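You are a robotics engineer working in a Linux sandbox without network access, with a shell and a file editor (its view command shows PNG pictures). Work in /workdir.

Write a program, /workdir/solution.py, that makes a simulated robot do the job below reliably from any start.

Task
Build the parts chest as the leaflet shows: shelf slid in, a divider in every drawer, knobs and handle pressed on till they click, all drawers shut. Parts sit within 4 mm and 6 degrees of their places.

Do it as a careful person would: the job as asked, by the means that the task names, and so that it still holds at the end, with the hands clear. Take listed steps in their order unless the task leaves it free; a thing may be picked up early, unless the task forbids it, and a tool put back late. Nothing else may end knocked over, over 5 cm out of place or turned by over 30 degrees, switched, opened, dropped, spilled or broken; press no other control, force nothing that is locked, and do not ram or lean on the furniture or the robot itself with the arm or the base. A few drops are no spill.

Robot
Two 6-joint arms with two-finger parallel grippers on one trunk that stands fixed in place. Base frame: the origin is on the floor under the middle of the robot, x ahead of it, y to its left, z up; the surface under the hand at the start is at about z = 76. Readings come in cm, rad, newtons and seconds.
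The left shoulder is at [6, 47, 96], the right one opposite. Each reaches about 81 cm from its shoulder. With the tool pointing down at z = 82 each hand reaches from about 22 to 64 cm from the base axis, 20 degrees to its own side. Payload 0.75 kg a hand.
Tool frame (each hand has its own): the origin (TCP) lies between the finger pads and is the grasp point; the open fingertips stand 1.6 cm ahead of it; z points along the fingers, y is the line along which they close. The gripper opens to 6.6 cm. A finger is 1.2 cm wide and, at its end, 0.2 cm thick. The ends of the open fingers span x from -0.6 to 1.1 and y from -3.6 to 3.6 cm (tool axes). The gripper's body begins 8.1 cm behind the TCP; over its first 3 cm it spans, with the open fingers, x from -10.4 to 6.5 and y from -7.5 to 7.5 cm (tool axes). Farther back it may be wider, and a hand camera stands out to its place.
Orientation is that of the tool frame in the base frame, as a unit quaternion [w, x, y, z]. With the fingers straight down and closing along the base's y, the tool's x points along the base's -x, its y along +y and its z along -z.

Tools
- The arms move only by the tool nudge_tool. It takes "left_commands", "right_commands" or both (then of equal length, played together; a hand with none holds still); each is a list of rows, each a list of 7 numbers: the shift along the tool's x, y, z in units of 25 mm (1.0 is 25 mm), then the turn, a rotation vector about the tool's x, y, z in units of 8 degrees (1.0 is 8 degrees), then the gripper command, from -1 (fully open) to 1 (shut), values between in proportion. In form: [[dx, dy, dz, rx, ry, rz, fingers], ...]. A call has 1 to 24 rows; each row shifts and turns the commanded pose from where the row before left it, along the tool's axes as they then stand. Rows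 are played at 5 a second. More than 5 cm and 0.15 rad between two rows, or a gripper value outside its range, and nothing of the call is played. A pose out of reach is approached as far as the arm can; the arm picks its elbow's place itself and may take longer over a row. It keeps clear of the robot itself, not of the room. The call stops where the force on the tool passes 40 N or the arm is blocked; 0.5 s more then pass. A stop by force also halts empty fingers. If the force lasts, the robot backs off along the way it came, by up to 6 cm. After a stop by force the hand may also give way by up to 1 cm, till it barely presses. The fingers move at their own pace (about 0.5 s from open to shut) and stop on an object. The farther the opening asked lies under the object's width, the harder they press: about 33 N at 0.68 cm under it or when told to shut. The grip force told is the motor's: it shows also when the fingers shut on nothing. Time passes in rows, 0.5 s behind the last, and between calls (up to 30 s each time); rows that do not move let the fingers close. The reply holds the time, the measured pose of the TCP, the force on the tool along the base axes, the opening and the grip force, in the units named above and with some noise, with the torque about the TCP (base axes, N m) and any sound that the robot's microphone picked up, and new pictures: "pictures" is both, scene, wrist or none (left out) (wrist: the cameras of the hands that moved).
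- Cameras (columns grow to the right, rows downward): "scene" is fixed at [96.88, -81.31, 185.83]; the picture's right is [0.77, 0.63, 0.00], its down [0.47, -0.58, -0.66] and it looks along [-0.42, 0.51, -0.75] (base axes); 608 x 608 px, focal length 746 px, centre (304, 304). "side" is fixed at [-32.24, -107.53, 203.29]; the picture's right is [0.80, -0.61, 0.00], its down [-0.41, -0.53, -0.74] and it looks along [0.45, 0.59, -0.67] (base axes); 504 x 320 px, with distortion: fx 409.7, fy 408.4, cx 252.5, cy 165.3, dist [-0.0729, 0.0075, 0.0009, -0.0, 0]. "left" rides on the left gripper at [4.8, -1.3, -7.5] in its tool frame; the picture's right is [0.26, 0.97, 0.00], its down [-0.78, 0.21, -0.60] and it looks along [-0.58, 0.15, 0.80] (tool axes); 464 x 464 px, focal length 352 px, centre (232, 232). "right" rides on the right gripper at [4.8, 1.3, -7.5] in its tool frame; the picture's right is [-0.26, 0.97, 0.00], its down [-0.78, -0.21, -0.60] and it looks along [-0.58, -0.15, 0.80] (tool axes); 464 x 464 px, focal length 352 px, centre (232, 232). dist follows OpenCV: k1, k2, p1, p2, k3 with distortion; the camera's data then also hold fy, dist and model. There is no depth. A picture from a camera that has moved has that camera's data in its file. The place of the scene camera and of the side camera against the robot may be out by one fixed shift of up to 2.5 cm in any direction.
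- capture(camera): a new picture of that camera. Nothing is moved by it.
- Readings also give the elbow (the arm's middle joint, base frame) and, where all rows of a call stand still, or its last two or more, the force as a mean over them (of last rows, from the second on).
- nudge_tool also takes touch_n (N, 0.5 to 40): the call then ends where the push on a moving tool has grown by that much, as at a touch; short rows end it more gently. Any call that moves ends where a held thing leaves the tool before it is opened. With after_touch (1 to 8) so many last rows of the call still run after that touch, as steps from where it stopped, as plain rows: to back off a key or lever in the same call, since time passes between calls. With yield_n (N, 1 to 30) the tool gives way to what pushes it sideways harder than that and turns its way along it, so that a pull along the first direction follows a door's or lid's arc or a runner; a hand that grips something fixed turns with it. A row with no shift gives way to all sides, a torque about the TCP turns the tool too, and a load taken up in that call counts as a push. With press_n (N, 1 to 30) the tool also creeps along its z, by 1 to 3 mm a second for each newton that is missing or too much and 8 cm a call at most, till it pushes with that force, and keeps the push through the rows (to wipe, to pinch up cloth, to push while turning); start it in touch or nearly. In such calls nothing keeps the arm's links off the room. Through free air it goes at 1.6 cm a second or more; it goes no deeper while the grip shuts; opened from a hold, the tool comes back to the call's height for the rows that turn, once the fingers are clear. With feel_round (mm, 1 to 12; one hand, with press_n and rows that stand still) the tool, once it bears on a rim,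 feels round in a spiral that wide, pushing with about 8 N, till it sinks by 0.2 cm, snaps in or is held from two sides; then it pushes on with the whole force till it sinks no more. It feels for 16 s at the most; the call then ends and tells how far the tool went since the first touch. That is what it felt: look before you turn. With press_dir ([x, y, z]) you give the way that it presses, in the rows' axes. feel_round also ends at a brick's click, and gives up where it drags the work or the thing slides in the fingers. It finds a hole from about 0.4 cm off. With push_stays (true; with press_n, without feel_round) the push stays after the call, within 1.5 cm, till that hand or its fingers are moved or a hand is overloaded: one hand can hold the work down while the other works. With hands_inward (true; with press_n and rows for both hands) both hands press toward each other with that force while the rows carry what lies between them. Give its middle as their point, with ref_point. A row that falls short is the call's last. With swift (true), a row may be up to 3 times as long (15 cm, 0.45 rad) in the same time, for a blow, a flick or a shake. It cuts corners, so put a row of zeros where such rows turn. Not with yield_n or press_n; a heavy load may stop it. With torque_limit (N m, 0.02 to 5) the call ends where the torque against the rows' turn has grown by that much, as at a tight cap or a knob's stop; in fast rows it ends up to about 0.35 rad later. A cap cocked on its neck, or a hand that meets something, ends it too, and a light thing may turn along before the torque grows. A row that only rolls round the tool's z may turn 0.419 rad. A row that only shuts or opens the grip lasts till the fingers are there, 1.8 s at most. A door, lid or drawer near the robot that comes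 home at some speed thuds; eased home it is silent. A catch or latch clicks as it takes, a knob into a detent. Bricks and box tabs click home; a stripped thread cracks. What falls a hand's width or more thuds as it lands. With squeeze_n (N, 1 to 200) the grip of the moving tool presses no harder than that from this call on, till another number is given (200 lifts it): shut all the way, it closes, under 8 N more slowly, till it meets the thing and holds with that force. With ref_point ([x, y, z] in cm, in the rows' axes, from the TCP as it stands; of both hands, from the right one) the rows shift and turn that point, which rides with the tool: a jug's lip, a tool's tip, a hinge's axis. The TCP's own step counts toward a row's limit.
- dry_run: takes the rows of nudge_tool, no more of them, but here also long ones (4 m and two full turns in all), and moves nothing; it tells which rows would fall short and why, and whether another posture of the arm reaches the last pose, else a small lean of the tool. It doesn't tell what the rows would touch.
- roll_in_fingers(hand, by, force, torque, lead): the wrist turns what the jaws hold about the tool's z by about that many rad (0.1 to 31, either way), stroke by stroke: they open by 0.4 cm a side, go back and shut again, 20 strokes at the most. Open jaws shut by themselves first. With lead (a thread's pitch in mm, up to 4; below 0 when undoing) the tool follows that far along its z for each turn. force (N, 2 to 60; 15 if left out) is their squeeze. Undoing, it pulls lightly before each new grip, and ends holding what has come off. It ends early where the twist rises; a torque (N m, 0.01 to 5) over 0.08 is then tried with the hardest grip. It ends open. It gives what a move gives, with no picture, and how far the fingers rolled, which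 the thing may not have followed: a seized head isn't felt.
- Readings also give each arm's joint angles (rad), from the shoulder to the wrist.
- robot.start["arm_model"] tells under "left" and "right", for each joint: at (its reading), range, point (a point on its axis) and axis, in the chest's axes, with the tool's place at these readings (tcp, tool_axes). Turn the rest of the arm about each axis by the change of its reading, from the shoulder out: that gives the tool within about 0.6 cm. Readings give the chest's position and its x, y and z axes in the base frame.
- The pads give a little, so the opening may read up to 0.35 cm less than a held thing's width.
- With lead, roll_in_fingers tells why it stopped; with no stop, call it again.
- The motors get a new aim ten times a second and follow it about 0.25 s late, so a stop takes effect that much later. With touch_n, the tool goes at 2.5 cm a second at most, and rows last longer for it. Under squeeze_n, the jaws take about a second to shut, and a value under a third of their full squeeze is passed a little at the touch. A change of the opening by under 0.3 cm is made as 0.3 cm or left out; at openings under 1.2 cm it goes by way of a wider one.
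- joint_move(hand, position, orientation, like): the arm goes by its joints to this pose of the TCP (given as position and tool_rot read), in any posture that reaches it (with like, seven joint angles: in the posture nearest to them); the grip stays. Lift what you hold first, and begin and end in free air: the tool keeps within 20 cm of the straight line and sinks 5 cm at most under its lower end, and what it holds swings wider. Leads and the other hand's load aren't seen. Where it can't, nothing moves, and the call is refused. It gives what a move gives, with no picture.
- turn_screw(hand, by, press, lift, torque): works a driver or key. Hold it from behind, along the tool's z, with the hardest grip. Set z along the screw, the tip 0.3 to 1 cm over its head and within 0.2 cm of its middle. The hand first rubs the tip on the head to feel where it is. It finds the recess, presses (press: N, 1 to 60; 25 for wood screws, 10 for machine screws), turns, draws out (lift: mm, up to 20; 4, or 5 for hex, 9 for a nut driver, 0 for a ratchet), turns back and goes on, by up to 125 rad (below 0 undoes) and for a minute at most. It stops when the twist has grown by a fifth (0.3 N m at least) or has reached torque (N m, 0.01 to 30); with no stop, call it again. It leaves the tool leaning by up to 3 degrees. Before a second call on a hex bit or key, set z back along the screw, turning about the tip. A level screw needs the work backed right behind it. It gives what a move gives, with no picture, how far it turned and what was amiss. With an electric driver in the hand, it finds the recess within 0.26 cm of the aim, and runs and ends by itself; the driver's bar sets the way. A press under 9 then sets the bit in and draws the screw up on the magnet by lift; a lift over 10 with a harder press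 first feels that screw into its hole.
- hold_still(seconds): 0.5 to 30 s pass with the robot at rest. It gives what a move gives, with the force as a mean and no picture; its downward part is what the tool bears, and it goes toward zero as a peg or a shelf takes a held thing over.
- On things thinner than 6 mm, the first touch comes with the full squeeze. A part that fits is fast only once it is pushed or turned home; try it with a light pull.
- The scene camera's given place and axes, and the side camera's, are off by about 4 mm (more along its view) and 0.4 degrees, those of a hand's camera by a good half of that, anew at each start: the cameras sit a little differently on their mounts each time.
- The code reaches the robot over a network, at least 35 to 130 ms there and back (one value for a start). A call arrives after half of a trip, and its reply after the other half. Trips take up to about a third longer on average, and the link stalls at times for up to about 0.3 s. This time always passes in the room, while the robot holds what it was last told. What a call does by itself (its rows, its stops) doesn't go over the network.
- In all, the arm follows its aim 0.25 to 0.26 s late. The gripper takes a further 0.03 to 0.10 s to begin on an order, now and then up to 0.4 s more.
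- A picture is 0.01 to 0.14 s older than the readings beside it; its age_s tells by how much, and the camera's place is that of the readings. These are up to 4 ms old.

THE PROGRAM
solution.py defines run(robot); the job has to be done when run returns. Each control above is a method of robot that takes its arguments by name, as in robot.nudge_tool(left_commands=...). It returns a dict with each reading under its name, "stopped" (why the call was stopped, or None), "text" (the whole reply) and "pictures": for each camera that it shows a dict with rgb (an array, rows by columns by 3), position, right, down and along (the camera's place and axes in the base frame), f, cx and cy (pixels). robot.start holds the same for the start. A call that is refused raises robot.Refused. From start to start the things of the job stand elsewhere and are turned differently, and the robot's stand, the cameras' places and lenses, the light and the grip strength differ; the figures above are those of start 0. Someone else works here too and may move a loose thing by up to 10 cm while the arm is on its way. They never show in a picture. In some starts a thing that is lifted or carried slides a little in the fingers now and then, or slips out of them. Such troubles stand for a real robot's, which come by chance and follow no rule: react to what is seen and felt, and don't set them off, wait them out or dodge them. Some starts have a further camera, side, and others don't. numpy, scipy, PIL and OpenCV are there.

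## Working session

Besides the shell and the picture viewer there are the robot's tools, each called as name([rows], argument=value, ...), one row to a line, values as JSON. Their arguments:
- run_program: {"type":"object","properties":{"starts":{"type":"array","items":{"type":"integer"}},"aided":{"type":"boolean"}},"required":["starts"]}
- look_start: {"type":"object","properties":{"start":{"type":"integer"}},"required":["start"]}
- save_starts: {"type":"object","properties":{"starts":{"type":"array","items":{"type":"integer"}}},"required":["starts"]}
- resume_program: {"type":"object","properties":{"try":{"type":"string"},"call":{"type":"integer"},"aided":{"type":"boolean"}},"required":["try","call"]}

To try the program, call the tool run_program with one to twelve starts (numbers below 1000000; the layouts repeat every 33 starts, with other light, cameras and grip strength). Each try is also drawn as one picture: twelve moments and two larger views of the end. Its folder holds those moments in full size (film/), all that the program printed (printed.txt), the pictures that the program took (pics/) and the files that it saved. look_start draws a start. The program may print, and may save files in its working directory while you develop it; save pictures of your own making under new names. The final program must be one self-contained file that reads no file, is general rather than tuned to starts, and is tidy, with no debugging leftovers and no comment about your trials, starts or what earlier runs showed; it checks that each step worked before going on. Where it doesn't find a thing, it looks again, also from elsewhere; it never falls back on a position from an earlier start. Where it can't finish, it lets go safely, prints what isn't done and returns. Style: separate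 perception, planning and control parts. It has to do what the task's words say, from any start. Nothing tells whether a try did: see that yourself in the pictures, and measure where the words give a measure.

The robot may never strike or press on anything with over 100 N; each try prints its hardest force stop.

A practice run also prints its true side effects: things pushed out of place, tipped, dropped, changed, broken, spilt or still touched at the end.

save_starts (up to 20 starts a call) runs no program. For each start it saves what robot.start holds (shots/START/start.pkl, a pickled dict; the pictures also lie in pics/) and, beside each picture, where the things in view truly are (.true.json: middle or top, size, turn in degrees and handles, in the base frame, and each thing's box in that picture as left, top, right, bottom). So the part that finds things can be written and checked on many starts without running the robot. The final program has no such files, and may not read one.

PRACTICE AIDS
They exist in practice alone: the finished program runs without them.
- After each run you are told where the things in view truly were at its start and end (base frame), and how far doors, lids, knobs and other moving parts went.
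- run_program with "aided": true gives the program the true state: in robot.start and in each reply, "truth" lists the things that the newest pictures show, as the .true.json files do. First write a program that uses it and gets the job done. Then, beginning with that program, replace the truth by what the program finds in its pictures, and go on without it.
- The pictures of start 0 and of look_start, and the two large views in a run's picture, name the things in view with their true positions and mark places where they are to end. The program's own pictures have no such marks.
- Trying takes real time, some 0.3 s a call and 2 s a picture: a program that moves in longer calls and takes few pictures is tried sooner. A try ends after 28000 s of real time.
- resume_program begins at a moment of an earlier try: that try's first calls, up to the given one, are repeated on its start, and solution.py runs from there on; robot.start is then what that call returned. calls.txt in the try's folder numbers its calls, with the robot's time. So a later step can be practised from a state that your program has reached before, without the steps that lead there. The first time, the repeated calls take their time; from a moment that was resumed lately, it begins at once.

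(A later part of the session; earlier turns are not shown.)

```bash
cd /workdir/dev; cat src/57* src/58* src/60*
```

```text
# ---------------------------------------------------------------------------
# Planning: where the parts belong and how the hands get them there
# ---------------------------------------------------------------------------

SHELF_SEAT = pose((0.05, 0, CASE_LEDGE))
DIVIDER_SEAT = pose(GROOVE)
KNOB_SEAT = pose(HOLE)
BAYS = [pose((0, y, z + 0.06)) for z in (CASE_FLOOR, CASE_LEDGE + SHELF_PLATE) for y in (-BAY_PITCH, 0, BAY_PITCH)]
HANDLE_SEAT = pose((0, 0, SOCKET_TOP))
MOUTH_GAP = 1.0

# The ways of a part's back into the case's mouth. Below the shelf a drawer has to duck under the ledges.
SHELF_ENTRY, UPPER_ENTRY = [(0.9, 0, 0.4)], [(0.9, 0, 0.24)]
LOWER_ENTRY = [(0.3, 0, 0.3), (0.45, 0, -0.18), (1.1, 0, -0.08)]


def twins(seat):
    """The seats of a part that is the same either way round."""
    return [seat, turned(seat)]


def shortfall(tool, opening):
    """How far a tool pose, given in the case's frame, has to be drawn back to stay before the case's front."""
    fingers, balls = apply(tool, finger_points(round(opening, 1))), apply(tool, BALLS) + BALL_RADIUS * (X - Z)
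    points = np.vstack([fingers[fingers[:, 2] < CASE_TOP + 1], balls[balls[:, 2] < SOCKET_TOP]])
    return max(0.0, np.max(points[:, 0], initial=-np.inf) - CASE_FRONT + 0.4)


def mouth_depth(shape, seat):
    """How far a part slides from where its back meets the case's front to its seat."""
    return seat[0, 3] + shape.high[0] - CASE_FRONT


def slide_stations(shape, seat, grip):
    """Tool poses in the case's frame at which a part starts to slide in and at which it is let go."""
    tool = seat @ grip.pose
    short = shortfall(tool, grip.opening)
    if seat[0, 3] - short < CASE_FRONT + 1.0:
        return []
    return [shifted(tool, -X * back) for back in (mouth_depth(shape, seat) + MOUTH_GAP, short)]


def station_costs(arm, relief, targets, stations, opening):
    """For each frame of the target, the cost of working at the most awkward of some tool poses on it."""
    if not stations:
        return np.full(len(targets), np.inf)
    costs = np.max([arm.strain(targets @ station) for station in stations], axis=0)
    reached = np.flatnonzero(costs < np.inf)
    costs[reached] += np.max([relief.crowding(targets[reached] @ station, opening) for station in stations], axis=0)
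    return costs


def slide_costs(arm, relief, cases, shape, seats, grips):
    """The cost of sliding a part into the case: a row for each frame of the case and a column for each grip."""
    costs = np.stack([np.min([station_costs(arm, relief, cases, slide_stations(shape, seat, grip), grip.opening)
                              for seat in seats], axis=0) for grip in grips], 1)
    reached = np.flatnonzero(costs.min(1) < np.inf)
    waiting = shifted(seats[0], -X * (mouth_depth(shape, seats[0]) + 2 * MOUTH_GAP) + 0.7 * Z)
    load = np.vstack([shape.underside] + [apply(KNOB_SEAT, KNOB.underside)] * (shape is DRAWER))
    costs[reached[~relief.clears(cases[reached] @ waiting, load, 0.8)]] = np.inf
    return costs


def handle_costs(arm, relief, cases, grip):
    """The cost of setting the handle on cases at these frames: a column for each way round."""
    return np.stack([station_costs(arm, relief, cases, [shifted(seat @ grip.pose, Z * z) for z in (0.3, 3)], grip.opening)
                     for seat in twins(HANDLE_SEAT)], 1)


def divider_costs(arm, relief, drawers, grip):
    """The cost of setting a divider into drawers at these frames: a column for each way round."""
    seated = [drawers @ seat @ grip.pose for seat in twins(DIVIDER_SEAT)]
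    return np.stack([np.maximum(pose_costs(arm, relief, tools, grip.opening), arm.strain(shifted(tools, Z * (DRAWER_TOP + 2))))
                     + relief.crowding(hovering(tools), FULL_OPENING) / 2 for tools in seated], 1)


def plan_watch(arm, relief, blockers, bodies, sights, bearings):
    """A pose from which an open hand's camera sees most of some points, best along one of the bearings.

    blockers are the solids that may hide them, bodies the balls of the other arm that it has to keep off.
    """
    middle = sights.mean(0)
    options = list(itertools.product(np.arange(-180, 180, 15) * DEG, (-10, 5, 20, 35), (0, -25, 25), (17, 21, 26, 32)))
    tools = np.array([pose(axes=tool_axes(yaw, pitch * DEG, lean * DEG)) for yaw, pitch, lean, _ in options])
    reach = np.array([option[3] for option in options])
    rays = (tools @ arm.mount)[:, :3, :3] @ unit([0, -0.12, 1])
    eyes = middle - rays * reach[:, None]
    tools[:, :3, 3] = eyes - tools[:, :3, :3] @ arm.mount[:3, 3]
    costs = arm.strain(tools) + reach / 4 + 6 * (1 - np.max(rays @ np.transpose(bearings), axis=1))
    costs[~relief.clears_hand(tools, FULL_OPENING, 1.6, 1.6)] = np.inf
    best = (np.inf, None)
    for index in np.argsort(costs):
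        if costs[index] >= best[0]:
            break
        gap = min(gap_between(body_balls(arm, tools[index], FULL_OPENING), body) for body in bodies)
        if gap > 4:
            best = min(best, (costs[index] + 12 * blockers.hide(eyes[index], sights).mean(), index))
    if best[1] is None:
        raise NoWay(f"the {arm.side} hand finds no place to watch from")
    return tools[best[1]]


def meeting_rolls(drawer_tool, knob_tool):
    """The rolls of the knob at which the two hands pass each other, with a cost for each.

    The tools' poses are given in the frames of the parts that they hold.
    """
    holder = body_balls(None, drawer_tool, 5.1)
    gaps = {roll: gap_between(holder, body_balls(None, KNOB_SEAT @ pose(axes=rot_x(roll * DEG)) @ knob_tool, 3.2))
            for roll in (-60, -45, -30, 30, 45, 60)}
    return [(roll, abs(roll) / 25 + max(0.0, 4.0 - gap)) for roll, gap in gaps.items() if gap > 2.0]


def plan_meeting(holder, presser, relief, edge, drawer_tool, knob_tool):
    """Where in the air two hands best press a knob on: the drawer's frame and the knob's seat."""
    level = np.array([flat_pose(x, y, yaw * DEG, TABLE_Z + height) for x in edge + np.array([4, 7, 10, 13])
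                      for y in (0, 8, 16) for yaw in range(60, 121, 15) for height in (4.5, 6.5, 9, 13)])
    best = (np.inf, None, None)
    for (roll, cost), share in itertools.product(meeting_rolls(drawer_tool, knob_tool), (0, 0.5)):
        frames = level @ pose(axes=rot_x(-share * roll * DEG))
        seat = KNOB_SEAT @ pose(axes=rot_x(roll * DEG))
        totals = (cost + share + (frames[:, 2, 3] - TABLE_Z) / 3 + 3 * ramp(frames[:, 0, 3], edge + 9, edge + 4)
                  + station_costs(holder, relief, frames, [drawer_tool, shifted(drawer_tool, -3 * X)], FULL_OPENING)
                  + station_costs(presser, relief, frames, [shifted(seat @ knob_tool, X * x) for x in (-4, 3)], 3.2))
        totals[~relief.clears(frames, DRAWER.underside, 1.2, floor=1.2)] = np.inf
        best = min(best, (totals.min(), frames[totals.argmin()], seat), key=lambda entry: entry[0])
    if best[0] == np.inf:
        raise NoWay("no room for the hands to meet")
    return best[1:]
# ---------------------------------------------------------------------------
# Planning: where things have to stand for each step, and which hand takes them how
# ---------------------------------------------------------------------------

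STORE_Y, WATCHED_Y = 17.0, -15.0
WAYS_IN = {SHELF: X, DRAWER: X, DIVIDER: -Z, HANDLE: -Z}


def finite_ways(arm, grips, costs):
    return [(arm, grip, cost) for grip, cost in zip(grips, costs) if cost < np.inf]


def push_poses(part, push, short):
    """Tool poses on a part's target: to look at the part from, to start pushing at and to end at."""
    start, end = (shifted(part.seat @ push.approach, -WAYS_IN[part.shape] * back) for back in (short + 0.6, -0.3))
    return hovering(shifted(start, -WAYS_IN[part.shape] * 1.2)), start, end


def push_costs(ways, part, relief, targets):
    """The cost of pushing a part home: a row for each frame of its target and a column for each way (arm, push)."""
    return np.stack([station_costs(arm, relief, targets, push_poses(part, push, distance(part.frame, part.seat)), 1.0)
                     + push.price(arm) for arm, push in ways], 1)


class Stations:
    """The costs of the places at which the steps may be done, and the ways (arm, grip, cost of going on) to do them.

    The right arm fits the shelf, the dividers and the knobs; the left one holds the drawers and slides them in.
    """

    def __init__(self, world, left, right):
        self.world, self.left, self.right = world, left, right
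        self.reaches = {}

    def hindered(self, relief, cases, margin):
        """For each frame of the case, the number of other parts from which it alone keeps the hands."""
        counts = np.zeros(len(cases))
        for thing in [thing for thing in relief.things if thing.shape in PARTS]:
            key = thing, thing.frame.tobytes()
            if key not in self.reaches:
                bare = Relief(self.world, *[other for other in self.world.things if other.shape in PARTS])
                self.reaches[key] = reaching_points((self.left, self.right), bare, thing)
            if self.reaches[key]:
                counts += in_the_way(cases, self.reaches[key], margin)
        return counts

    def case_for_drawers(self, relief, frames):
        """Once filled the case stays, so all parts have to be within reach, and the handle has to be set on there."""
        costs = 1.5 * np.max([slide_costs(self.left, relief, frames, DRAWER, [bay], DRAWER_GRIPS[5:6])[:, 0]
                              for bay in BAYS[:3:2]], axis=0)
        good = np.flatnonzero(costs < np.inf)
        arms, cases = (self.left, self.right), frames[good]
        grips = BAR_GRIPS if any(handle.frame[2, 2] > 0.5 for handle in self.world.all(HANDLE)) else LEG_GRIPS
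        costs[good] += 0.7 * np.min([handle_costs(arm, relief, cases, grip) for arm in arms for grip in grips], (0, 2))
        costs[good] += 0.3 * np.min([arm.strain(cases @ shifted(HANDLE_SEAT @ push.approach, 4 * Z)) + push.cost
                                     for arm in arms for push in PUSHES[HANDLE]], axis=0)
        for handle in self.world.all(HANDLE):
            costs[good] += 12 * ramp(np.linalg.norm(cases[:, :2, 3] - handle.frame[:2, 3], axis=1), 19, 13)
        costs[good] += np.where(self.hindered(relief, cases, 0.4) > 0, np.inf, 5 * self.hindered(relief, cases, 1.3))
        return costs

    def case_for_shelf(self, relief, frames):
        """The left hand has to be able to look into the case's front."""
        costs = 1.5 * slide_costs(self.right, relief, frames, SHELF, [SHELF_SEAT], SHELF_GRIPS[3:5]).max(1)
        costs[(frames[:, 1, 3] < WATCHED_Y) | (frames[:, 1, 0] > 0.6)] = np.inf
        good = np.flatnonzero(costs < np.inf)
        costs[good] += np.minimum(self.case_for_drawers(relief, frames[good]), MOVE_PRICE)
        costs[good] += 1.5 * MOVE_PRICE * np.sqrt(self.hindered(relief, frames[good], 1.0))
        return costs

    def shelf_ways(self, relief, case):
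        costs = slide_costs(self.right, relief, case.frame[None], SHELF, twins(SHELF_SEAT), SHELF_GRIPS)[0]
        return finite_ways(self.right, SHELF_GRIPS, costs)

    def dividing_costs(self, ways, relief, drawers):
        costs = np.stack([divider_costs(arm, relief, drawers, grip).min(1) + cost for arm, grip, cost in ways], 1)
        return np.where(drawers[:, 1:2, 3] > WATCHED_Y, costs, np.inf)

    def stored(self, ways):
        return lambda relief, frames: readiness(ways, relief, frames) + 2 * MOVE_PRICE * (frames[:, 1, 3] < STORE_Y)

    @property
    def holding_ways(self):
        """A drawer that gets its knob is held at its back, best with the camera looking at its front."""
        return [(self.left, grip, 10.0 * (grip.yaw == 0)) for grip in DRAWER_GRIPS
                if grip.tips[0] > 2 and grip.tips[2] < 2 and grip.pitch in (-20, 42)]

    @property
    def knob_ways(self):
        return [(self.right, grip, (grip.pitch - 22) / 6) for grip in KNOB_GRIPS if grip.yaw == 0 and grip.pitch >= 20]

    @property
    def sliding_ways(self):
        return [(self.left, grip, 0.0) for grip in DRAWER_GRIPS[5:7]]

    def bay_ways(self, relief, case, bay):
        costs = slide_costs(self.left, relief, case.frame[None], DRAWER, [bay], DRAWER_GRIPS)[0]
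        return finite_ways(self.left, DRAWER_GRIPS, costs)

    def handle_ways(self, relief, case):
        grips = LEG_GRIPS + BAR_GRIPS
        return [way for arm in (self.left, self.right) for way in finite_ways(
            arm, grips, [handle_costs(arm, relief, case.frame[None], grip).min() for grip in grips])]

    def readiest(self, things, worth):
        """The thing that stands best for a step, or else the one that is easiest to move."""
        def rank(thing):
            moving = 2 * MOVE_PRICE + taking_cost((self.left, self.right), self.world, thing) + thing.frame[1, 3] / 20
            return min(worth(Relief(self.world, thing), thing.frame[None])[0], moving) + 3 * thing.setbacks
        return min(things, key=rank)
# ---------------------------------------------------------------------------
# Control: one hand, steered in its true pose against friction and sag
# ---------------------------------------------------------------------------

FRICTION_LAG = np.array([0.0045, 0.011, 0.0035, 0.004, 0.002, 0.004])
MOVE_COST = np.array([4.0, 10.0, 4.0, 4.0, 3.0, 2.0])
STIFFNESS = np.array([85.0, 180.0, 250.0, 45.0, 90.0, 20.0]) * 100
MAX_ROWS = 24


class Hand:
    """Keeps track of where a hand is and where its motors aim, and moves it.

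    held is the thing in it, hold that thing's frame in the tool's and origin the pose at which it was lifted.
    refuge is a pose in free air to which the hand can go straight back.
    """

    def __init__(self, rig, side, start):
        self.rig, self.side = rig, side
        self.arm = Arm(side, start)
        self.read(start)
        self.aim = self.motors.copy()
        self.sag, self.push, self.lead = np.zeros((3, 6))
        self.set_opening(self.opening)
        self.held = self.hold = self.grip = self.origin = self.refuge = None

    def read(self, reply):
        self.motors = self.arm.motor_angles(reply)
        self.opening = reply[self.side + "_opening"]
        self.force = np.array(reply[self.side + "_wrist_force"], float)

    @property
    def q(self):
        return self.motors + self.arm.offsets

    @property
    def tool(self):
        return self.arm.forward(self.q)

    @property
    def body(self):
        return body_balls(self.arm, self.tool, self.opening)

    def feels_thing(self):
        return max(0.03, self.grip.width - 0.45) < self.opening < self.grip.width + self.grip.slack + 0.25

    def joints_for(self, tools):
        q = self.arm.solve(np.array(tools))
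        if np.any(self.arm.room(q) < -0.03):
            raise Failure(f"the {self.side} hand cannot reach {np.round(tools[-1][:3, 3], 1)}")
        return q

    def rows_through(self, aims):
        """Rows that take the motors' aim through these joint angles."""
        rows, last = [], self.arm.forward(self.aim)
        for aim in aims:
            goal = self.arm.forward(aim)
            whole = difference(last, goal)
            parts = int(max(np.linalg.norm(whole[:3]) / 4.9, np.linalg.norm(whole[3:]) / 0.147)) + 1
            for _ in range(parts):
                step = np.r_[last[:3, :3].T @ whole[:3] / 2.5, last[:3, :3].T @ whole[3:] / (8 * DEG)]
                rows.append([*map(float, step / parts), self.fingers])
                last = nudged(last, whole / parts)
            self.aim = aim
        return rows

    def aims_along(self, path):
        """Motor aims for a path of true joint angles: each leads its joint by what friction holds back."""
        aims, last = [], self.q
        lead = np.clip(self.aim + self.sag - self.push - self.motors, -FRICTION_LAG, FRICTION_LAG)
        for q in path:
            moving = np.abs(q - last) > 0.0007
            lead = np.where(moving, FRICTION_LAG * np.sign(q - last), 0.6 * lead)
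            aims.append(q - self.arm.offsets - self.sag + self.push + lead)
            last = np.where(moving, q, last)
        self.lead = lead
        return aims

    def learn_sag(self, share):
        """Joints that were led to their place show by their miss how far they hang."""
        led = np.abs(self.lead) >= FRICTION_LAG
        self.sag += np.where(led, share, 0.0) * (self.motors - self.aim + self.lead - self.sag)

    def rows_along(self, legs):
        """Rows along legs of true tool poses, with a pause after each."""
        aims = iter(self.aims_along(self.joints_for(np.vstack(legs))))
        return [row for leg in legs for row in self.rows_through([next(aims) for _ in leg]) + self.still(1)]

    def follow(self, legs, **options):
        return self.rig.follow({self: legs}, **options)

    def move(self, goal, step=2.0, **options):
        return self.follow([straight(self.tool, goal, step)], **options)

    def bear(self, goals, step):
        """Moves through poses at which the hand may be held up, so that its misses tell nothing of its sag."""
        legs = [straight(start, end, step) for start, end in zip([self.tool, *goals], goals)]
        self.rig.run({self: self.rows_along(legs)})

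    def still(self, count):
        return [[0.0] * 6 + [self.fingers]] * count

    def correction(self, goal, within, point, loose, turn):
        """The cheapest change of the joints that takes a point of the tool to its place; None if it is there.

        Along the direction loose the point may be farther off.
        """
        scale = np.diag([0, 0, 0, 1 / turn, 1 / turn, 1 / turn])
        scale[:3, :3] = (np.eye(3) - 0.7 * np.outer(loose, loose)) / within
        here = self.tool @ pose(point)
        miss = scale @ difference(here, goal @ pose(point))
        if np.linalg.norm(miss[:3]) < 1 and np.linalg.norm(miss[3:]) < 1:
            return None
        slopes = scale @ self.arm.jacobian(self.q, here[:3, 3])
        return np.linalg.solve(slopes.T @ slopes + np.diag((6 * MOVE_COST) ** 2), slopes.T @ miss)

    def steer(self, goal, within, tries, step=2.0, point=FINGERTIP, loose=0 * Z, turn=1.0 * DEG):
        """Moves to a pose and corrects until a point of the tool is that near its place."""
        if distance(self.tool, goal) > 0.5:
            self.move(goal, step)
        for _ in range(tries):
            change = self.correction(goal, within, point, loose, turn)
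            if change is None:
                return
            self.rig.run({self: self.rows_through(self.aims_along([self.q + change]))})
            self.learn_sag(0.5)

    def rows_to_push(self, force, point):
        """Rows that offset the motors' aim so that the tool exerts a force at a point."""
        push = self.arm.jacobian(self.q, point)[:3].T @ force / STIFFNESS
        aims = [self.aim + (push - self.push) * share for share in (1 / 3, 2 / 3, 1)]
        self.push = push
        return self.rows_through(aims)

    def rows_to_twist(self, turn, point):
        """Rows that turn the tool to and fro about a point."""
        change = np.linalg.solve(self.arm.jacobian(self.q, point), np.r_[0, 0, 0, turn])
        return self.rows_through([self.aim + change * share for share in (0.5, 1, 0, -1, 0, 1, 0, -1, -0.5, 0)])

    def set_opening(self, width):
        self.fingers = float(np.clip(1 - 2 * width / FULL_OPENING, -1, 1))

    def open_to(self, width, **options):
        self.set_opening(width)
        return self.rig.play({self: self.still(1)}, **options)

    def release(self):
        opening = max(self.grip.opening, self.opening + 0.7)
        self.held = self.hold = self.grip = None
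        self.open_to(opening)

    def look(self):
        return self.rig.look(self)[0]

    def move_and_look(self, goal, step=2.0):
        return self.rig.views(self.move(goal, step, rest=1, pictures="wrist"))[0]


class Rig:
    """The robot with both its hands, and the count of the clicks that it has heard."""

    def __init__(self, robot):
        self.robot, self.clicks = robot, 0
        self.hands = {side: Hand(self, side, robot.start) for side in SIDES}

    def play(self, rows, pictures="none", **options):
        """Plays rows of one or both hands, in as many calls as that takes, until one is stopped."""
        count = max(map(len, rows.values()))
        rows = {hand: own + hand.still(count - len(own)) for hand, own in rows.items()}
        for first in range(0, count, MAX_ROWS):
            commands = {hand.side + "_commands": own[first:first + MAX_ROWS] for hand, own in rows.items()}
            last = first + MAX_ROWS >= count
            try:
                reply = self.robot.nudge_tool(**commands, pictures=pictures if last else "none", **options)
            except self.robot.Refused as refusal:
                reply = dict(self.robot.hold_still(seconds=0.5), stopped=f"refused: {refusal}")
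            self.clicks += "snap" in reply["text"]
            for hand in self.hands.values():
                hand.read(reply)
            if reply["stopped"] or "out of reach" in reply["text"]:
                for hand in rows:
                    hand.aim, hand.push = hand.motors.copy(), np.zeros(6)
                reply["stopped"] = reply["stopped"] or "out of reach"
                break
        return reply

    def run(self, rows, **options):
        """Plays rows that nothing should stop."""
        reply = self.play(rows, **options)
        if reply["stopped"]:
            raise Failure(reply["stopped"])
        return reply

    def follow(self, paths, rest=0, **options):
        """Moves one or both hands along legs of tool poses."""
        reply = self.run({hand: hand.rows_along(legs) + hand.still(rest) for hand, legs in paths.items()}, **options)
        for hand in paths:
            hand.learn_sag(0.7)
        return reply

    def views(self, reply):
        return [View(reply["pictures"][side], hand.arm, hand.motors, hand.opening)
                for side, hand in self.hands.items() if side in reply["pictures"]]

    def look(self, *hands):
        return self.views(self.run({hand: hand.still(1) for hand in hands}, pictures="wrist"))
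```

```bash
cd /workdir/dev; cat src/70*
```

```text
# ---------------------------------------------------------------------------
# Control: looking for things, taking them and putting them down
# ---------------------------------------------------------------------------

# TCP x, distance to the hand's own side, z; then yaw, pitch and lean toward the middle, in degrees
TOUR = [((36, 3, 101), (5, 0, 0)), ((44, 8, 101), (55, 5, 0)), ((50, 12, 98), (-70, -10, 22)),
        ((50, 12, 102), (35, 14, 0)), ((33, 18, 102), (10, -16, 0)), ((51, 22, 103), (25, 0, 0)),
        ((45, 30, 94), (120, -12, -25)), ((33, 33, 102), (10, -18, 0)), ((43, 42, 103), (15, 10, 0)),
        ((42, 60, 99), (85, -8, -12)), ((35, 54, 102), (0, -10, 6)), ((43, 40, 95), (-80, -5, 12))]
PARKED = ((30, 38, 104), (15, 0, 0))
MOST_SLIDE = 1.3


class Moved(Failure):
    """A thing is found to stand otherwise than the plan supposed."""


def stop_pose(hand, stop):
    (x, y, z), (yaw, pitch, lean) = stop
    sign = hand.arm.sign
    return pose((x, sign * y, z), tool_axes(-sign * yaw * DEG, pitch * DEG, -sign * lean * DEG))


class Worker:
    """The robot with what it knows of the bench."""

    def __init__(self, rig):
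        self.rig, self.world = rig, World()
        self.right, self.left = self.hands = rig.hands["right"], rig.hands["left"]

    @property
    def held(self):
        return [hand.held for hand in self.hands if hand.held]

    @property
    def free_hands(self):
        return [hand for hand in self.hands if not hand.held]

    @property
    def free_arms(self):
        return [hand.arm for hand in self.free_hands]

    def other(self, hand):
        return self.left if hand is self.right else self.right

    def relief(self, *without):
        return Relief(self.world, *self.held, *without)

    def go(self, hand, goal, opening=None, **options):
        """Moves a hand through free air, clear of the things and of the other hand, and opens it on the way."""
        rising, crossing, landing = plan_path(hand.arm, self.relief(), self.other(hand).body, hand.tool, goal,
                                              [hand.opening] + [opening] * bool(opening), hand.held, hand.hold)
        hand.refuge = None
        if rising:
            hand.follow(rising)
        if opening:
            hand.set_opening(opening)
        if landing:
            hand.follow(crossing)
            hand.steer(crossing[-1][-1], 0.3, 1, turn=2 * DEG)
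        reply = hand.follow(landing or crossing, **options)
        hand.refuge = goal
        return reply

    def park(self, hand):
        if distance(hand.tool, stop_pose(hand, PARKED)) > 5:
            self.go(hand, stop_pose(hand, PARKED))

    def travel(self, hand, goal, opening=None, **options):
        if not self.other(hand).held:
            self.park(self.other(hand))
        return self.go(hand, goal, opening, **options)

    def travel_and_look(self, hand, goal, opening=None):
        return self.rig.views(self.travel(hand, goal, opening, rest=1, pictures="wrist"))[0]

    def tour(self):
        """Pictures of the bench from high above it, taken by the hands that are free."""
        views = []
        for hand in self.free_hands:
            hand.set_opening(FULL_OPENING)
            hand.refuge = None
        for stops in zip(TOUR, TOUR[6:] + TOUR[:6]):
            paths = {hand: [swing(hand.arm, hand.tool, stop_pose(hand, stop))]
                     for hand, stop in zip(self.hands, stops) if not hand.held}
            views += self.rig.views(self.rig.follow(paths, rest=2, pictures="wrist"))
        keep("tour", views)
        return views

    def peeks(self, places):
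        """Pictures of some places on the bench from low down, from each hand that can get them."""
        views, sights = [], np.c_[places, np.full(len(places), TABLE_Z + KNOB_RADIUS)]
        for hand in self.free_hands:
            with contextlib.suppress(NoWay):
                parked = body_balls(self.other(hand).arm, stop_pose(self.other(hand), PARKED), FULL_OPENING)
                goal = plan_watch(hand.arm, self.relief(), Solids(self.world.placed()),
                                  [self.other(hand).body if self.other(hand).held else parked], sights, [-Z])
                views.append(self.travel_and_look(hand, goal))
        keep("peek", views)
        return views

    def survey(self):
        """Takes stock of the bench; where parts are lacking it looks again from elsewhere."""
        world, views = self.world, self.tour()
        if world.edge is None:
            gap, count = calibrate({hand.side: hand.arm for hand in self.hands}, views)
            log("calibration", gap, count)
            if gap > 0.25 or count < 100:
                raise Failure("the hands' pictures of the bench do not agree")
            for hand in self.hands:
                hand.arm.bench_colour = bench_colour([view for view in views if view.arm is hand.arm])
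        take_stock(world, views, self.held)
        places = [thing.frame[None, :2, 3] for thing in world.lost] + [world.blind[::20]] * bool(len(world.blind))
        more = [view for spot in places for view in self.peeks(spot)]
        if more:
            take_stock(world, views + more, self.held)
        for hand in self.free_hands:
            self.park(hand)

    def blockers(self, view, *without):
        """What may hide things in a picture, but for the fingers of the hand that took it."""
        return ([entry for entry in self.world.placed(*without) if entry[0] in (CASE, DRAWER, SHELF, DIVIDER, KNOB)]
                + [(hand_shape(round(hand.opening, 1)), hand.tool) for hand in self.hands if hand.arm is not view.arm])

    def measure(self, thing, view):
        """The frame of a thing on the bench as one camera sees it; what is known of its place follows."""
        frame = fit_standing(thing, view, self.blockers(view, thing))
        if frame is None:
            self.world.lose(thing)
            raise Failure(f"the {thing.shape.name} is not where it was")
        thing.frame = frame if thing.shape is SHELF else along_bench(thing.frame, frame)
        return frame

    def measure_hold(self, hand, view):
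        """Finds the thing between the fingers anew, and tells whether it shows there.

        The case only swivels, and rights itself as it is set down.
        """
        thing = hand.held
        if thing.shape is CASE:
            return True
        frame = fit_held(thing, view.tool @ hand.hold, view, self.blockers(view, thing))
        if frame is not None:
            thing.frame, hand.hold = frame, inverse(view.tool) @ frame
        return frame is not None

    def check_hold(self, hand, view):
        """A drawer that has slid to the very fingertips has to be put down and taken again."""
        seen = self.measure_hold(hand, view)
        if hand.held.shape is DRAWER and not (seen and distance(inverse(hand.hold), hand.grip.pose) < MOST_SLIDE):
            raise Failure("the drawer has slid in the fingers")

    def close_on(self, hand, thing, grip):
        hand.grip, planned = grip, thing.frame
        over = clearing_height(thing, grip)
        view = self.travel_and_look(hand, hovering(planned @ grip.approach, over + 1.7), grip.opening)
        for last in (False, True):
            seen = self.measure(thing, view)
            change = difference(planned, seen)
            if np.linalg.norm(change[:3]) > 1.2 or np.linalg.norm(change[3:]) > 12 * DEG:
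                hand.move(hand.refuge)
                hand.grip = None
                raise Moved(f"the {thing.shape.name} has moved")
            goal = seen @ grip.approach
            hand.steer(hovering(goal, over), 0.15, 3)
            view = None if last else hand.look()
        hand.steer(goal, 0.15, 3, step=1.0)
        log("at grip", dd(goal, hand.tool))
        hand.open_to(0)
        log("closed", hand.opening)
        if not hand.feels_thing():
            raise Failure(f"the fingers missed the {thing.shape.name}")
        off = difference(inverse(hand.tool) @ seen, inverse(grip.approach))
        hand.held, hand.hold = thing, nudged(inverse(grip.pose), -off * (1, 0, 1, 0, 1, 0))

    def take(self, hand, thing, grip):
        log("TAKE", thing.shape.name, hand.side, grip.tips, grip.yaw, grip.pitch, grip.lean, desc(thing.frame))
        self.close_on(hand, thing, grip)
        for shelf in thing.parts(SHELF):
            shelf.home, shelf.shaken = False, shelf.shaken or shelf.home
        before, after = (apply(frame, thing.underside)[:, 2].min() for frame in (thing.frame, hand.tool @ hand.hold))
        hand.refuge = hand.origin = hand.arm.within_reach(shifted(hand.tool, Z * (1.9 + max(0.0, before - after))))
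        hand.steer(hand.origin, 0.4, 3, step=1.0, turn=2.5 * DEG)
        self.check_hold(hand, hand.look())

    def put(self, hand, frame):
        thing = hand.held
        log("PUT", thing.shape.name, desc(frame))
        above = hand.arm.within_reach(shifted(setting_down(frame[None], hand.hold, hand.grip.opening)[0], Z * 1.6))
        self.measure_hold(hand, self.travel_and_look(hand, above))
        goal = setting_down(frame[None], hand.hold, hand.grip.opening)[0]
        hand.move(shifted(goal, Z * 0.4), 1.0)
        hand.bear([shifted(goal, -Z * (0.5 if thing.shape is CASE else 0.1))], 0.5)
        thing.frame = along_bench(frame, hand.tool @ hand.hold)
        hand.refuge = hand.arm.within_reach(hovering(hand.tool, clearing_height(thing, hand.grip) + 1.7))
        hand.release()
        self.measure(thing, hand.move_and_look(hand.refuge))

    def put_down(self, hand, worth=None):
        self.put(hand, plan_put(hand.arm, self.world, hand.held, hand.hold, hand.grip.opening, worth))

    def carry(self, thing, arm, grip, spot):
        self.take(self.rig.hands[arm.side], thing, grip)
        self.put(self.rig.hands[arm.side], spot)
        thing.setbacks = min(thing.setbacks, 1)

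    def make_room(self, thing, plan, *spared):
        """Moves a neighbour that hinders a plan for a thing."""
        others = [other for other in self.world.things if movable(other) and other not in (thing, *spared, *self.held)]
        other, worth = plan_room(self.free_arms, self.world, thing, others, plan)
        log("MAKE ROOM for", thing.shape.name, other.shape.name)
        self.shift(other, worth, thing, *spared)

    def make_room_at(self, thing, worth):
        """Moves a neighbour for whose sake nothing can be done with a thing where it stands."""
        def plan(world):
            if worth(Relief(world, thing), thing.frame[None])[0] == np.inf:
                raise NoWay(f"no room at the {thing.shape.name}")
        self.make_room(thing, plan)

    def shift(self, thing, worth, *spared):
        """Moves a thing, in as many moves as that takes, to a place where worth is low."""
        def plan(world):
            return plan_move(self.free_arms, world, thing, worth)

        for _ in range(12):
            try:
                move = plan(self.world)
            except NoWay:
                if len(spared) > 1:
                    raise
                self.make_room(thing, plan, *spared)
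                continue
            if move is None:
                return
            clearing = thing.shape is CASE and plan_clearing(self.free_arms, self.world, thing, move[2])
            if clearing:
                log("MAKE WAY", clearing[0].shape.name)
                self.shift(*clearing, thing)
                continue
            with contextlib.suppress(Moved):
                self.carry(thing, *move)
        raise Failure(f"the {thing.shape.name} does not get where it is needed")

    def best_way(self, thing, ways):
        """The hand and the grip of the best of the ways (arm, grip, cost of going on) to take a thing."""
        costs = way_costs(ways, self.relief(thing), thing.frame[None])[0]
        if costs.min() == np.inf:
            raise NoWay(f"no way to take the {thing.shape.name}")
        arm, grip, _ = ways[costs.argmin()]
        return self.rig.hands[arm.side], grip

    def fetch(self, thing, ways):
        """Takes a thing in one of the ways, after moving it if need be; returns the hand."""
        if not ways:
            raise NoWay(f"no way to fit the {thing.shape.name}")
        for _ in range(3):
            self.shift(thing, functools.partial(readiness, ways))
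            hand, grip = self.best_way(thing, ways)
            with contextlib.suppress(Moved):
                self.take(hand, thing, grip)
                return hand
        raise Failure(f"the {thing.shape.name} keeps moving")

    def press(self, hands, way, point, forces, twist=0.0):
        """Pushes harder and harder until it clicks, and tells if it did. A second hand backs the work.

        If that does not do it, a twist under the load may free a pin that binds.
        """
        clicks = self.rig.clicks

        def push(force):
            reply = self.rig.play({hand: hand.rows_to_push(sign * force * way, point) for hand, sign in zip(hands, (1, -1))})
            log("PUSH", force, hands[0].tool[:3, 3], hands[0].force, extras(reply))
            return reply["stopped"]

        for force in forces:
            if push(force) or self.rig.clicks > clicks:
                break
        else:
            if twist:
                self.rig.play({hands[0]: hands[0].rows_to_twist(twist * way, point)})
                log("PUSH twist", self.rig.clicks > clicks)
        push(0)
        return self.rig.clicks > clicks

    def back_out(self, hand):
        """Brings a hand into free air after a failure; if it has no thing any more, that is lost."""
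        if hand.grip:
            hand.arm.setbacks[hand.grip] += 1
            if hand.held and not hand.feels_thing():
                hand.held.frame = hand.tool @ hand.hold
                self.world.lose(hand.held)
            if hand.held not in self.world.things:
                hand.release()
        hand.push = np.zeros(6)
        with contextlib.suppress(Failure):
            hand.move(hand.arm.within_reach(shifted(hand.tool, 2 * Z)) if hand.refuge is None else hand.refuge)

    def regroup(self):
        """Frees the hands and looks the bench over. A divider would not stand, so it stays in the hand."""
        for hand in self.hands:
            self.back_out(hand)
        for hand in self.hands:
            if hand.held and hand.held.shape is DIVIDER:
                self.travel(hand, hand.arm.within_reach(shifted(hand.origin, 2.5 * Z)))
            elif hand.held:
                self.put_down(hand)
        for hand in self.free_hands:
            self.withdraw(hand)
        self.survey()

    def withdraw(self, hand):
        """Parks a hand, by way of a place straight above if no path is found."""
        try:
            self.park(hand)
        except NoWay:
            hand.move(hand.arm.within_reach(shifted(hand.tool, 6 * Z)))
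            self.park(hand)

    def let_go(self):
        """Puts down whatever the hands hold and takes them out of the way."""
        for hand in self.hands:
            with contextlib.suppress(Failure):
                self.back_out(hand)
                if hand.held:
                    self.put_down(hand)
            with contextlib.suppress(Failure):
                if hand.held:
                    self.rig.play({hand: hand.rows_along([straight(hand.tool, shifted(hand.tool, -12 * Z), 0.5)])}, touch_n=6)
                    hand.release()
                self.withdraw(hand)
```

```bash
cd /workdir/dev; cat src/75* src/80*
```

```text
# ---------------------------------------------------------------------------
# Control: bringing a held part into its seat by sight
# ---------------------------------------------------------------------------

DITHER = [(0, 0), (0, 0), (0, 0), (1, 0), (-1, 0), (0, 1), (0, -1)]
RIM_DEPTH = 0.1


class Docking:
    """Steers the part in a hand to its seat on a target that stands on the bench or is in the other hand.

    way is the direction in which it goes in, and lead its foremost point. The two arms' ideas of
    the room differ a little: anchor is the target's frame as the part's own hand sees it.
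    skew is how much farther along the camera's line of sight the part has been felt to be than it looks.
    """

    def __init__(self, worker, hand, target, seat, way, lead):
        self.worker, self.hand, self.part, self.target = worker, hand, hand.held, target
        self.seat, self.way, self.lead = seat, way, np.array(lead, float)
        self.anchor, self.doubt, self.skew = target.frame, 2.0, 0 * Z
        self.other = worker.other(hand)
        self.watched = self.other.held is target

    def goal(self, offset):
        """The tool's pose with the part at an offset from its seat."""
        return self.anchor @ shifted(self.seat, offset - self.skew) @ inverse(self.hand.hold)

    def offset(self):
        """How far the leading point is from its seated place, along the target's axes."""
        self.follow_target()
        here = inverse(self.anchor) @ self.hand.tool @ self.hand.hold
        return apply(here, self.lead) - apply(self.seat, self.lead) + self.skew

    def follow_target(self):
        if self.other.held is self.target:
            frame = self.other.tool @ self.other.hold
            self.anchor, self.target.frame = frame @ inverse(self.target.frame) @ self.anchor, frame

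    def post_watcher(self, offsets, sights, bearings):
        """Sends the free hand to look at some points of the target, best along one of the bearings."""
        hand, watcher, worker = self.hand, self.other, self.worker
        tools = [self.goal(offset) for offset in offsets]
        blockers = Solids(worker.world.placed(self.part) + self.part.placed(tools[0] @ hand.hold)
                          + [(hand_shape(round(hand.opening, 1)), tools[0])])
        bodies = [body_balls(hand.arm, tool, hand.opening) for tool in [hand.tool] + tools]
        with contextlib.suppress(NoWay):
            goal = plan_watch(watcher.arm, worker.relief(), blockers, bodies, apply(self.anchor, sights),
                              [self.anchor[:3, :3] @ unit(bearing) for bearing in bearings])
            log("WATCH", dd(self.anchor, goal @ watcher.arm.mount)[:3])
            worker.go(watcher, goal, FULL_OPENING)
            self.watched = True

    def sight(self, spread):
        """Measures the part and the target in the pictures of both hands; returns the pictures."""
        hand, other, part, target = self.hand, self.other, self.part, self.target
        views = self.worker.rig.look(*[hand, other][:1 + self.watched])
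        self.follow_target()
        part.frame = hand.tool @ hand.hold
        slides = held_ways(hand.tool, part.frame, 0.15, 2 * DEG)
        moves = (held_ways(other.tool, target.frame, 0.15, 2 * DEG) if other.held is target
                 else level_ways(spread, 8 * spread * DEG) + tilting_ways(0.06, 0.15 * DEG))
        apart, none = free_ways(0.15 * self.doubt, 0.35 * DEG * self.doubt), np.zeros((6, 6))
        part_ways, target_ways = np.vstack([slides, none, none]), np.vstack([none, moves, none])
        anchor_ways = np.vstack([none, moves, ways_about(apart, part.frame, self.anchor)])
        sightings = []
        for view in views:
            if view.arm is hand.arm:
                pair = [(part.look, part.frame, part_ways), (target.look, self.anchor, anchor_ways)]
            else:
                pair = [(part.look, target.frame @ inverse(self.anchor) @ part.frame,
                         np.vstack([slides, none, -apart])), (target.look, target.frame, target_ways)]
            others = self.worker.blockers(view, part, target)
            sightings += [(shape, frame, view, others + [before[:2]], ways)
                          for (shape, frame, ways), before in zip(pair, pair[::-1])]
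        mix, qualities = fit_together(sightings)
        for view, pair in zip(views, zip(qualities[::2], qualities[1::2])):
            holder = hand if view.arm is hand.arm else other
            support, count = pair[holder is other]
            if holder.held and support < 0.5 and count >= 12:
                self.worker.measure_hold(holder, view)
                raise Failure(f"the {holder.held.shape.name} has slid in the fingers")
        if not any(support > 0.55 and count >= 10 for support, count in qualities[1::2]):
            raise Failure(f"the {target.shape.name} is not seen where it was")
        part.frame = nudged(part.frame, mix @ part_ways)
        target.frame, self.anchor = nudged(target.frame, mix @ target_ways), nudged(self.anchor, mix @ anchor_ways)
        if not self.watched:
            target.frame = self.anchor
        hand.hold = inverse(hand.tool) @ part.frame
        if other.held is target:
            other.hold = inverse(other.tool) @ target.frame
        self.doubt = max(0.5, self.doubt / 2)
        report(self, views)
        return views

    def move(self, *offsets, step=0.8):
        self.follow_target()
        self.hand.bear([self.goal(offset) for offset in offsets], step)

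    def steer(self, offset):
        """Moves the part to an offset from its seat, with its leading point exactly on the line."""
        self.follow_target()
        self.hand.steer(self.goal(offset), 0.06, 6, 0.8, apply(self.hand.hold, self.lead),
                        self.anchor[:3, :3] @ self.way, 0.6 * DEG)
        log("steer", self.offset() - offset)

    def feel_depth(self, error):
        """Only one camera sees a knob, and judges its distance poorly: a pin that bears on the rim tells it better."""
        eye = apply(inverse(self.anchor) @ self.hand.tool, self.hand.arm.mount[:3, 3])
        ray = apply(self.seat, self.lead) + self.offset() - eye
        self.skew = self.skew + ray * np.clip(error, -0.15, 0.4) / (ray @ self.way)
        log("skew", self.skew)

    def attempts(self, mouth, entry, play):
        """Takes the leading point into the mouth, which lies that far before the seat, time after time.

        entry lists the points of its way in, told from the mouth. Pauses whenever the leading point is seen
        well past the mouth and off its way by less than play.
        """
        sideways = np.array([axis for axis in np.eye(3) if axis @ self.way == 0])
        entry, door = np.array(entry, float), -mouth * self.way
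        for dither in DITHER:
            line = door + 0.4 * play * (dither @ sideways)
            for gap, spread in ((0.8, 0.25), (0.35, 0.1)):
                self.sight(spread)
                self.steer(line + sideways @ entry[0] @ sideways - gap * self.way)
            self.move(*line + entry, step=0.4)
            self.sight(0.25)
            depth, aside = (self.offset() - door) @ self.way, sideways @ (self.offset() - entry[-1])
            log("ENTERED", round(depth, 2), "of", entry[-1] @ self.way, aside)
            if depth > 0.5 * entry[-1] @ self.way and np.linalg.norm(aside) < play:
                yield
            elif self.part.shape is KNOB:
                self.feel_depth(RIM_DEPTH - depth)
            self.hand.move(self.goal(self.offset() - self.way * ((self.offset() - door) @ self.way + 1.2)), 0.8)
        raise Failure(f"the {self.part.shape.name} does not go in")

    def enter(self, mouth, entry, play):
        next(self.attempts(mouth, entry, play))

    def press(self, forces, twist=0.0):
        hands = [self.hand] + [self.other] * (self.other.held is self.target)
        point = apply(self.hand.tool @ self.hand.hold, self.lead)
        return self.worker.press(hands, self.anchor[:3, :3] @ self.way, point, forces, twist)

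    def leave(self, short, *retreat):
        """Lets go of the part, which is that much short of its seat, and draws the hand back by way of some offsets."""
        hand = self.hand
        self.worker.world.fit(self.part, self.target, self.seat, -short * self.way)
        stops = [hand.arm.within_reach(shifted(hand.tool, offset)) for offset in retreat]
        hand.refuge = stops[-1]
        hand.release()
        for stop in stops:
            hand.move(stop)
# ---------------------------------------------------------------------------
# Control: the steps of the leaflet
# ---------------------------------------------------------------------------

HOME = 0.25
KNOB_FORCES, HANDLE_FORCES = (7, 13, 16.5, 19), (6, 13, 20, 26, 31, 36)
PATIENCE, MOST_STEPS = 7, 120


class Builder(Worker):
    """Fits the parts together."""

    def __init__(self, rig):
        super().__init__(rig)
        self.stations = Stations(self.world, self.left.arm, self.right.arm)
        self.checked = False

    def loose(self, shape, without=None):
        """The things of a shape that are not fitted anywhere and have no part of some other shape."""
        things = [thing for thing in self.world.all(shape) if not thing.parts(without)]
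        if not things:
            raise Failure(f"no {shape.name} is found")
        return things

    @property
    def case(self):
        return self.loose(CASE)[0]

    def choose(self, things, worth):
        """The thing to do a step with. It counts as having failed until the step is done."""
        thing = self.stations.readiest(things, worth)
        thing.setbacks += 1
        return thing

    def gauge(self, part, target, view):
        """Measures how far a part is from being home; returns its target's frame as seen, or None."""
        frame = self.measure(target, view)
        short = fit_seated(part, target, frame, WAYS_IN[part.shape], view)
        if short is None:
            return None
        part.home = short < HOME and part.shape is not HANDLE
        part.frame = shifted(part.seat, -WAYS_IN[part.shape] * max(short, 0.0))
        return frame

    def push_home(self, part, target):
        """Pushes a part with the shut fingertips until it is seen, or for the handle heard, to be home."""
        ways, unseen = [(arm, push) for arm in self.free_arms for push in PUSHES[part.shape]], 0
        if movable(target) and push_costs(ways, part, self.relief(target), target.frame[None]).min() == np.inf:
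            self.shift(target, lambda relief, frames: push_costs(ways, part, relief, frames).min(1))
        for aside in (0, 0, 2.3, -2.3, 0):
            costs = push_costs(ways, part, self.relief(target), target.frame[None])[0]
            if costs.min() == np.inf:
                raise NoWay(f"no way to push the {part.shape.name} home")
            arm, push = ways[costs.argmin()]
            hand = self.rig.hands[arm.side]
            log("PUSH HOME", part.shape.name, hand.side, push.yaw, push.pitch, push.lean, costs.min())
            lookout = target.frame @ push_poses(part, push, distance(part.frame, part.seat))[0]
            frame = self.gauge(part, target, self.travel_and_look(hand, lookout, FULL_OPENING))
            if part.home:
                return
            if frame is None:
                arm.setbacks[push] += 1
                unseen += 1
                if unseen == 3:
                    self.world.unfit(part, target)
                    break
                continue
            frame = frame @ pose(Y * aside * (part.shape is HANDLE))
            lookout, start, end = (frame @ tool for tool in push_poses(part, push, distance(part.frame, part.seat)))
            hand.open_to(0)
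            hand.steer(start, 0.12, 4)
            if part.shape is HANDLE:
                hand.bear([shifted(start, -0.6 * Z)], 0.5)
                part.home = self.press([hand], -Z, apply(hand.tool, FINGERTIP), HANDLE_FORCES)
            else:
                hand.bear([end], 0.5)
                log("pushed", dd(end, hand.tool))
            part.frame = part.seat
            hand.follow([straight(hand.tool, start, 2.0), straight(start, lookout, 2.0)])
            if part.home:
                return
        raise Failure(f"the {part.shape.name} does not go home")

    def slide_in(self, hand, seat, entry):
        """Sets the part in a hand into the case's front, as deep as the fingers can follow."""
        part, case = hand.held, self.case
        docking = Docking(self, hand, case, seat, X, X * part.shape.high[0])
        mouth = mouth_depth(part.shape, seat)
        self.travel(hand, docking.goal(entry[0][2] * Z - X * (mouth + 1.6)))
        if part.shape is SHELF:
            side = self.other(hand).arm.sign
            sights = [(CASE_FRONT - back, side * 8.2, seat[2, 3] + z) for back in (0.1, 1.5) for z in (0.7, 2, 3.5)]
            docking.post_watcher([-X * mouth, -X * 2], sights, [(1, -0.5 * side, -0.5)])
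        docking.enter(mouth, entry, 0.5)
        short = shortfall(seat @ inverse(hand.hold), hand.grip.opening)
        docking.move(entry[-1][2] / 2 * Z - X * short)
        docking.sight(0.25)
        log("SLID", docking.offset(), -short)
        if -docking.offset()[0] > mouth - part.shape.high[0] - 0.5:
            raise Failure(f"the {part.shape.name} sticks in the case")
        docking.leave(-docking.offset()[0], *np.array([(-0.2, 0, 1.0), (-3.0, 0, 3.0)]) @ case.frame[:3, :3].T)

    def fit_shelf(self):
        """Afterward the bench is looked over again, for what the shelf and the case have hidden."""
        shelf, case = self.loose(SHELF)[0], self.case
        case.setbacks += 1
        self.shift(case, self.stations.case_for_shelf)
        hand = self.fetch(shelf, self.stations.shelf_ways(self.relief(case, shelf), case))
        if hand.grip.yaw:
            hand.hold = turned(hand.hold)
        self.slide_in(hand, SHELF_SEAT, SHELF_ENTRY)
        self.regroup()

    def divider_ways(self, hand):
        """The divider that the hand holds or can best take, and the ways to take it."""
        if hand.held:
            return hand.held, [(hand.arm, hand.grip, 0.0)]
        divider = self.choose(self.loose(DIVIDER), lambda relief, frames: np.full(1, np.inf))
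        costs = grip_costs(hand.arm, self.relief(divider), divider.frame[None], DIVIDER_GRIPS)[0]
        if costs.min() == np.inf:
            self.make_room_at(divider, functools.partial(readiness, [(hand.arm, grip, 0.0) for grip in DIVIDER_GRIPS]))
        return divider, finite_ways(hand.arm, DIVIDER_GRIPS, costs)

    def store_drawers(self):
        """Clears the middle of the bench of the drawers that wait for their knobs."""
        for drawer in self.world.all(DRAWER):
            if drawer.fitted and not drawer.parts(KNOB) and drawer.frame[1, 3] < STORE_Y - 2:
                self.shift(drawer, self.stations.stored(self.stations.holding_ways))

    def fit_divider(self):
        hand = self.right
        self.store_drawers()
        divider, ways = self.divider_ways(hand)
        if not ways:
            return

        def worth(relief, frames):
            return self.stations.dividing_costs(ways, relief, frames).min(1)

        drawer = self.choose(self.loose(DRAWER, DIVIDER), worth)
        self.shift(drawer, worth)
        relief = self.relief(drawer, divider)
        if not hand.held:
            self.take(hand, divider, ways[self.stations.dividing_costs(ways, relief, drawer.frame[None]).argmin()][1])
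        seat = twins(DIVIDER_SEAT)[divider_costs(hand.arm, relief, drawer.frame[None], hand.grip).argmin()]
        mouth = DRAWER_TOP - GROOVE[2]
        docking = Docking(self, hand, drawer, seat, -Z, 0 * Z)
        self.travel(hand, docking.goal(Z * (mouth + 1.5)))
        sights = [(GROOVE[0] + x, y, DRAWER_TOP + 0.2) for x in (-0.5, 0.5) for y in (-2.4, 0, 2.4)]
        docking.post_watcher([Z * mouth, 0 * Z], sights, [(1, 0, -0.7), (-1, 0, -0.7)])
        evidence = [facing_evidence(drawer, docking.anchor if view.arm is hand.arm else drawer.frame, [view],
                                    self.blockers(view, drawer)) for view in docking.sight(0.3)]
        log("FACING", np.round(evidence, 1))
        if sum(evidence) < 0:
            drawer.frame, docking.anchor, docking.seat = map(turned, (drawer.frame, docking.anchor, seat))
        docking.enter(mouth, [-1.3 * Z], 0.25)
        docking.move(-Z * 0.05, step=0.5)
        log("DOWN", docking.offset())
        docking.leave(HOME, hovering(hand.tool)[:3, 3] - hand.tool[:3, 3])
        self.gauge(divider, drawer, self.rig.views(hand.open_to(FULL_OPENING, pictures="wrist"))[0])

    def fit_knob(self):
        stations = self.stations
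        for_holding, for_pressing = (functools.partial(readiness, ways) for ways in (stations.holding_ways, stations.knob_ways))
        drawer = self.choose(self.loose(DRAWER, KNOB), for_holding)
        self.shift(drawer, for_holding)
        knob = self.choose(self.loose(KNOB), for_pressing)
        self.shift(knob, for_pressing)
        self.shift(drawer, for_holding)
        presser = self.fetch(knob, stations.knob_ways)
        holder, grip = self.best_way(drawer, stations.holding_ways)
        frame, seat = plan_meeting(holder.arm, presser.arm, self.relief(drawer), self.world.edge, grip.pose, presser.grip.pose)
        log("MEET", desc(frame), dd(KNOB_SEAT, seat))
        waiting = frame @ seat @ presser.grip.pose
        self.travel(presser, shifted(waiting, Y * (-18 - waiting[1, 3]) + Z))
        self.take(holder, drawer, grip)
        self.check_hold(holder, self.travel_and_look(holder, frame @ inverse(holder.hold)))
        docking = Docking(self, presser, drawer, seat, X, X * PIN_LENGTH)
        self.travel(presser, docking.goal(-X * 4))
        docking.sight(0.25)
        docking.steer(-X * (PIN_LENGTH + 1.5))
        for _ in docking.attempts(PIN_LENGTH, [0.6 * X], 0.3):
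            if docking.press(KNOB_FORCES, 5 * DEG):
                break
            fingers = apply(inverse(presser.hold), finger_points(round(presser.opening, 1)))
            if fingers[np.abs(fingers[:, 2]) < 2.5, 0].max() > 0:
                raise Failure("the knob has slid too far back between the fingers")
        docking.seat = KNOB_SEAT
        docking.leave(0, Z - 5 * drawer.frame[:3, 0])
        self.park(presser)
        self.put_down(holder, stations.stored(stations.sliding_ways))

    def fit_drawer(self):
        case = self.case
        if not case.parts(DRAWER):
            self.shift(case, self.stations.case_for_drawers)
        for part in case.fitted:
            if not part.home:
                return self.push_home(part, case)
        bay = next(bay for bay in BAYS if all(part.seat is not bay for part in case.fitted))
        ways = self.stations.bay_ways(self.relief(case), case, bay)
        if not ways:
            return self.make_room_at(case, lambda relief, frames: slide_costs(
                self.left.arm, relief, frames, DRAWER, [bay], DRAWER_GRIPS).min(1))
        drawer = self.choose(self.loose(DRAWER), functools.partial(readiness, ways))
        self.slide_in(self.fetch(drawer, ways), bay, UPPER_ENTRY if bay[2, 3] > CASE_LEDGE else LOWER_ENTRY)

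    def fit_handle(self):
        handle, case = self.loose(HANDLE)[0], self.case
        relief = self.relief(handle)
        hand = self.fetch(handle, self.stations.handle_ways(relief, case))
        hand.hold = twins(hand.hold)[handle_costs(hand.arm, relief, case.frame[None], hand.grip).argmin()]
        docking = Docking(self, hand, case, HANDLE_SEAT, -Z, -Z * HANDLE_PIN)
        self.travel(hand, docking.goal(Z * 3))
        sights = [(x, y, SOCKET_TOP + 0.4) for x in (-0.6, 0.6) for y in (-SOCKET_Y, SOCKET_Y)]
        gripped = np.sign(inverse(hand.hold)[1, 3])
        docking.post_watcher([Z, 0 * Z], sights, [(x, gripped, -0.8) for x in (-0.8, 0.8)])
        docking.sight(0.3)
        docking.enter(HANDLE_PIN, [-0.5 * Z], 0.3)
        clicked = docking.press(HANDLE_FORCES[:2])
        docking.leave(0 if clicked else HOME, Z - 4 * hand.tool[:3, 2])

    def check_drawers(self):
        """Has every drawer looked at once more."""
        for drawer in self.case.parts(DRAWER):
            drawer.home = False
        self.checked = True

    def undone(self):
        """The steps that are left, each with its name, in the leaflet's order."""
        holders = self.world.things + self.world.lost
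        holders += [part for thing in holders for part in thing.parts(DRAWER)]
        steps = []
        for shape, step in ((SHELF, self.fit_shelf), (DIVIDER, self.fit_divider), (KNOB, self.fit_knob),
                            (DRAWER, self.fit_drawer), (HANDLE, self.fit_handle)):
            fitted = [(part, target) for target in holders for part in target.parts(shape)]
            steps += [(f"pushing a {shape.name} home", functools.partial(self.push_home, part, target))
                      for part, target in fitted if not part.home and not part.shaken]
            steps += [(f"fitting a {shape.name}", step)] * (STOCK[shape] - len(fitted))
        return steps + [("checking that the drawers are shut", self.check_drawers)] * (not self.checked)

    def build(self):
        """Does the steps one by one. After a failure it looks the bench over and goes on from what it finds."""
        failures, recovery = 0, self.survey
        for _ in range(MOST_STEPS):
            if not self.undone() or failures >= PATIENCE:
                return
            try:
                if recovery:
                    recovery()
                name, step = self.undone()[0]
                log("=====", name)
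                step()
                failures, recovery = 0, None
                self.forget_setbacks()
            except Failure as failure:
                log("FAILURE", failure, where())
                failures, recovery = failures + 1, self.regroup if self.world.edge else self.survey

    def forget_setbacks(self):
        for hand in self.hands:
            hand.arm.setbacks.clear()
        for thing in self.world.things:
            thing.setbacks = 0


def run(robot):
    builder = Builder(Rig(robot))
    builder.build()
    builder.let_go()
    left = collections.Counter(name for name, _ in builder.undone())
    print("Not done: " + ", ".join(f"{name} ({count})" for name, count in left.items()) if left else "The chest is built.")
```

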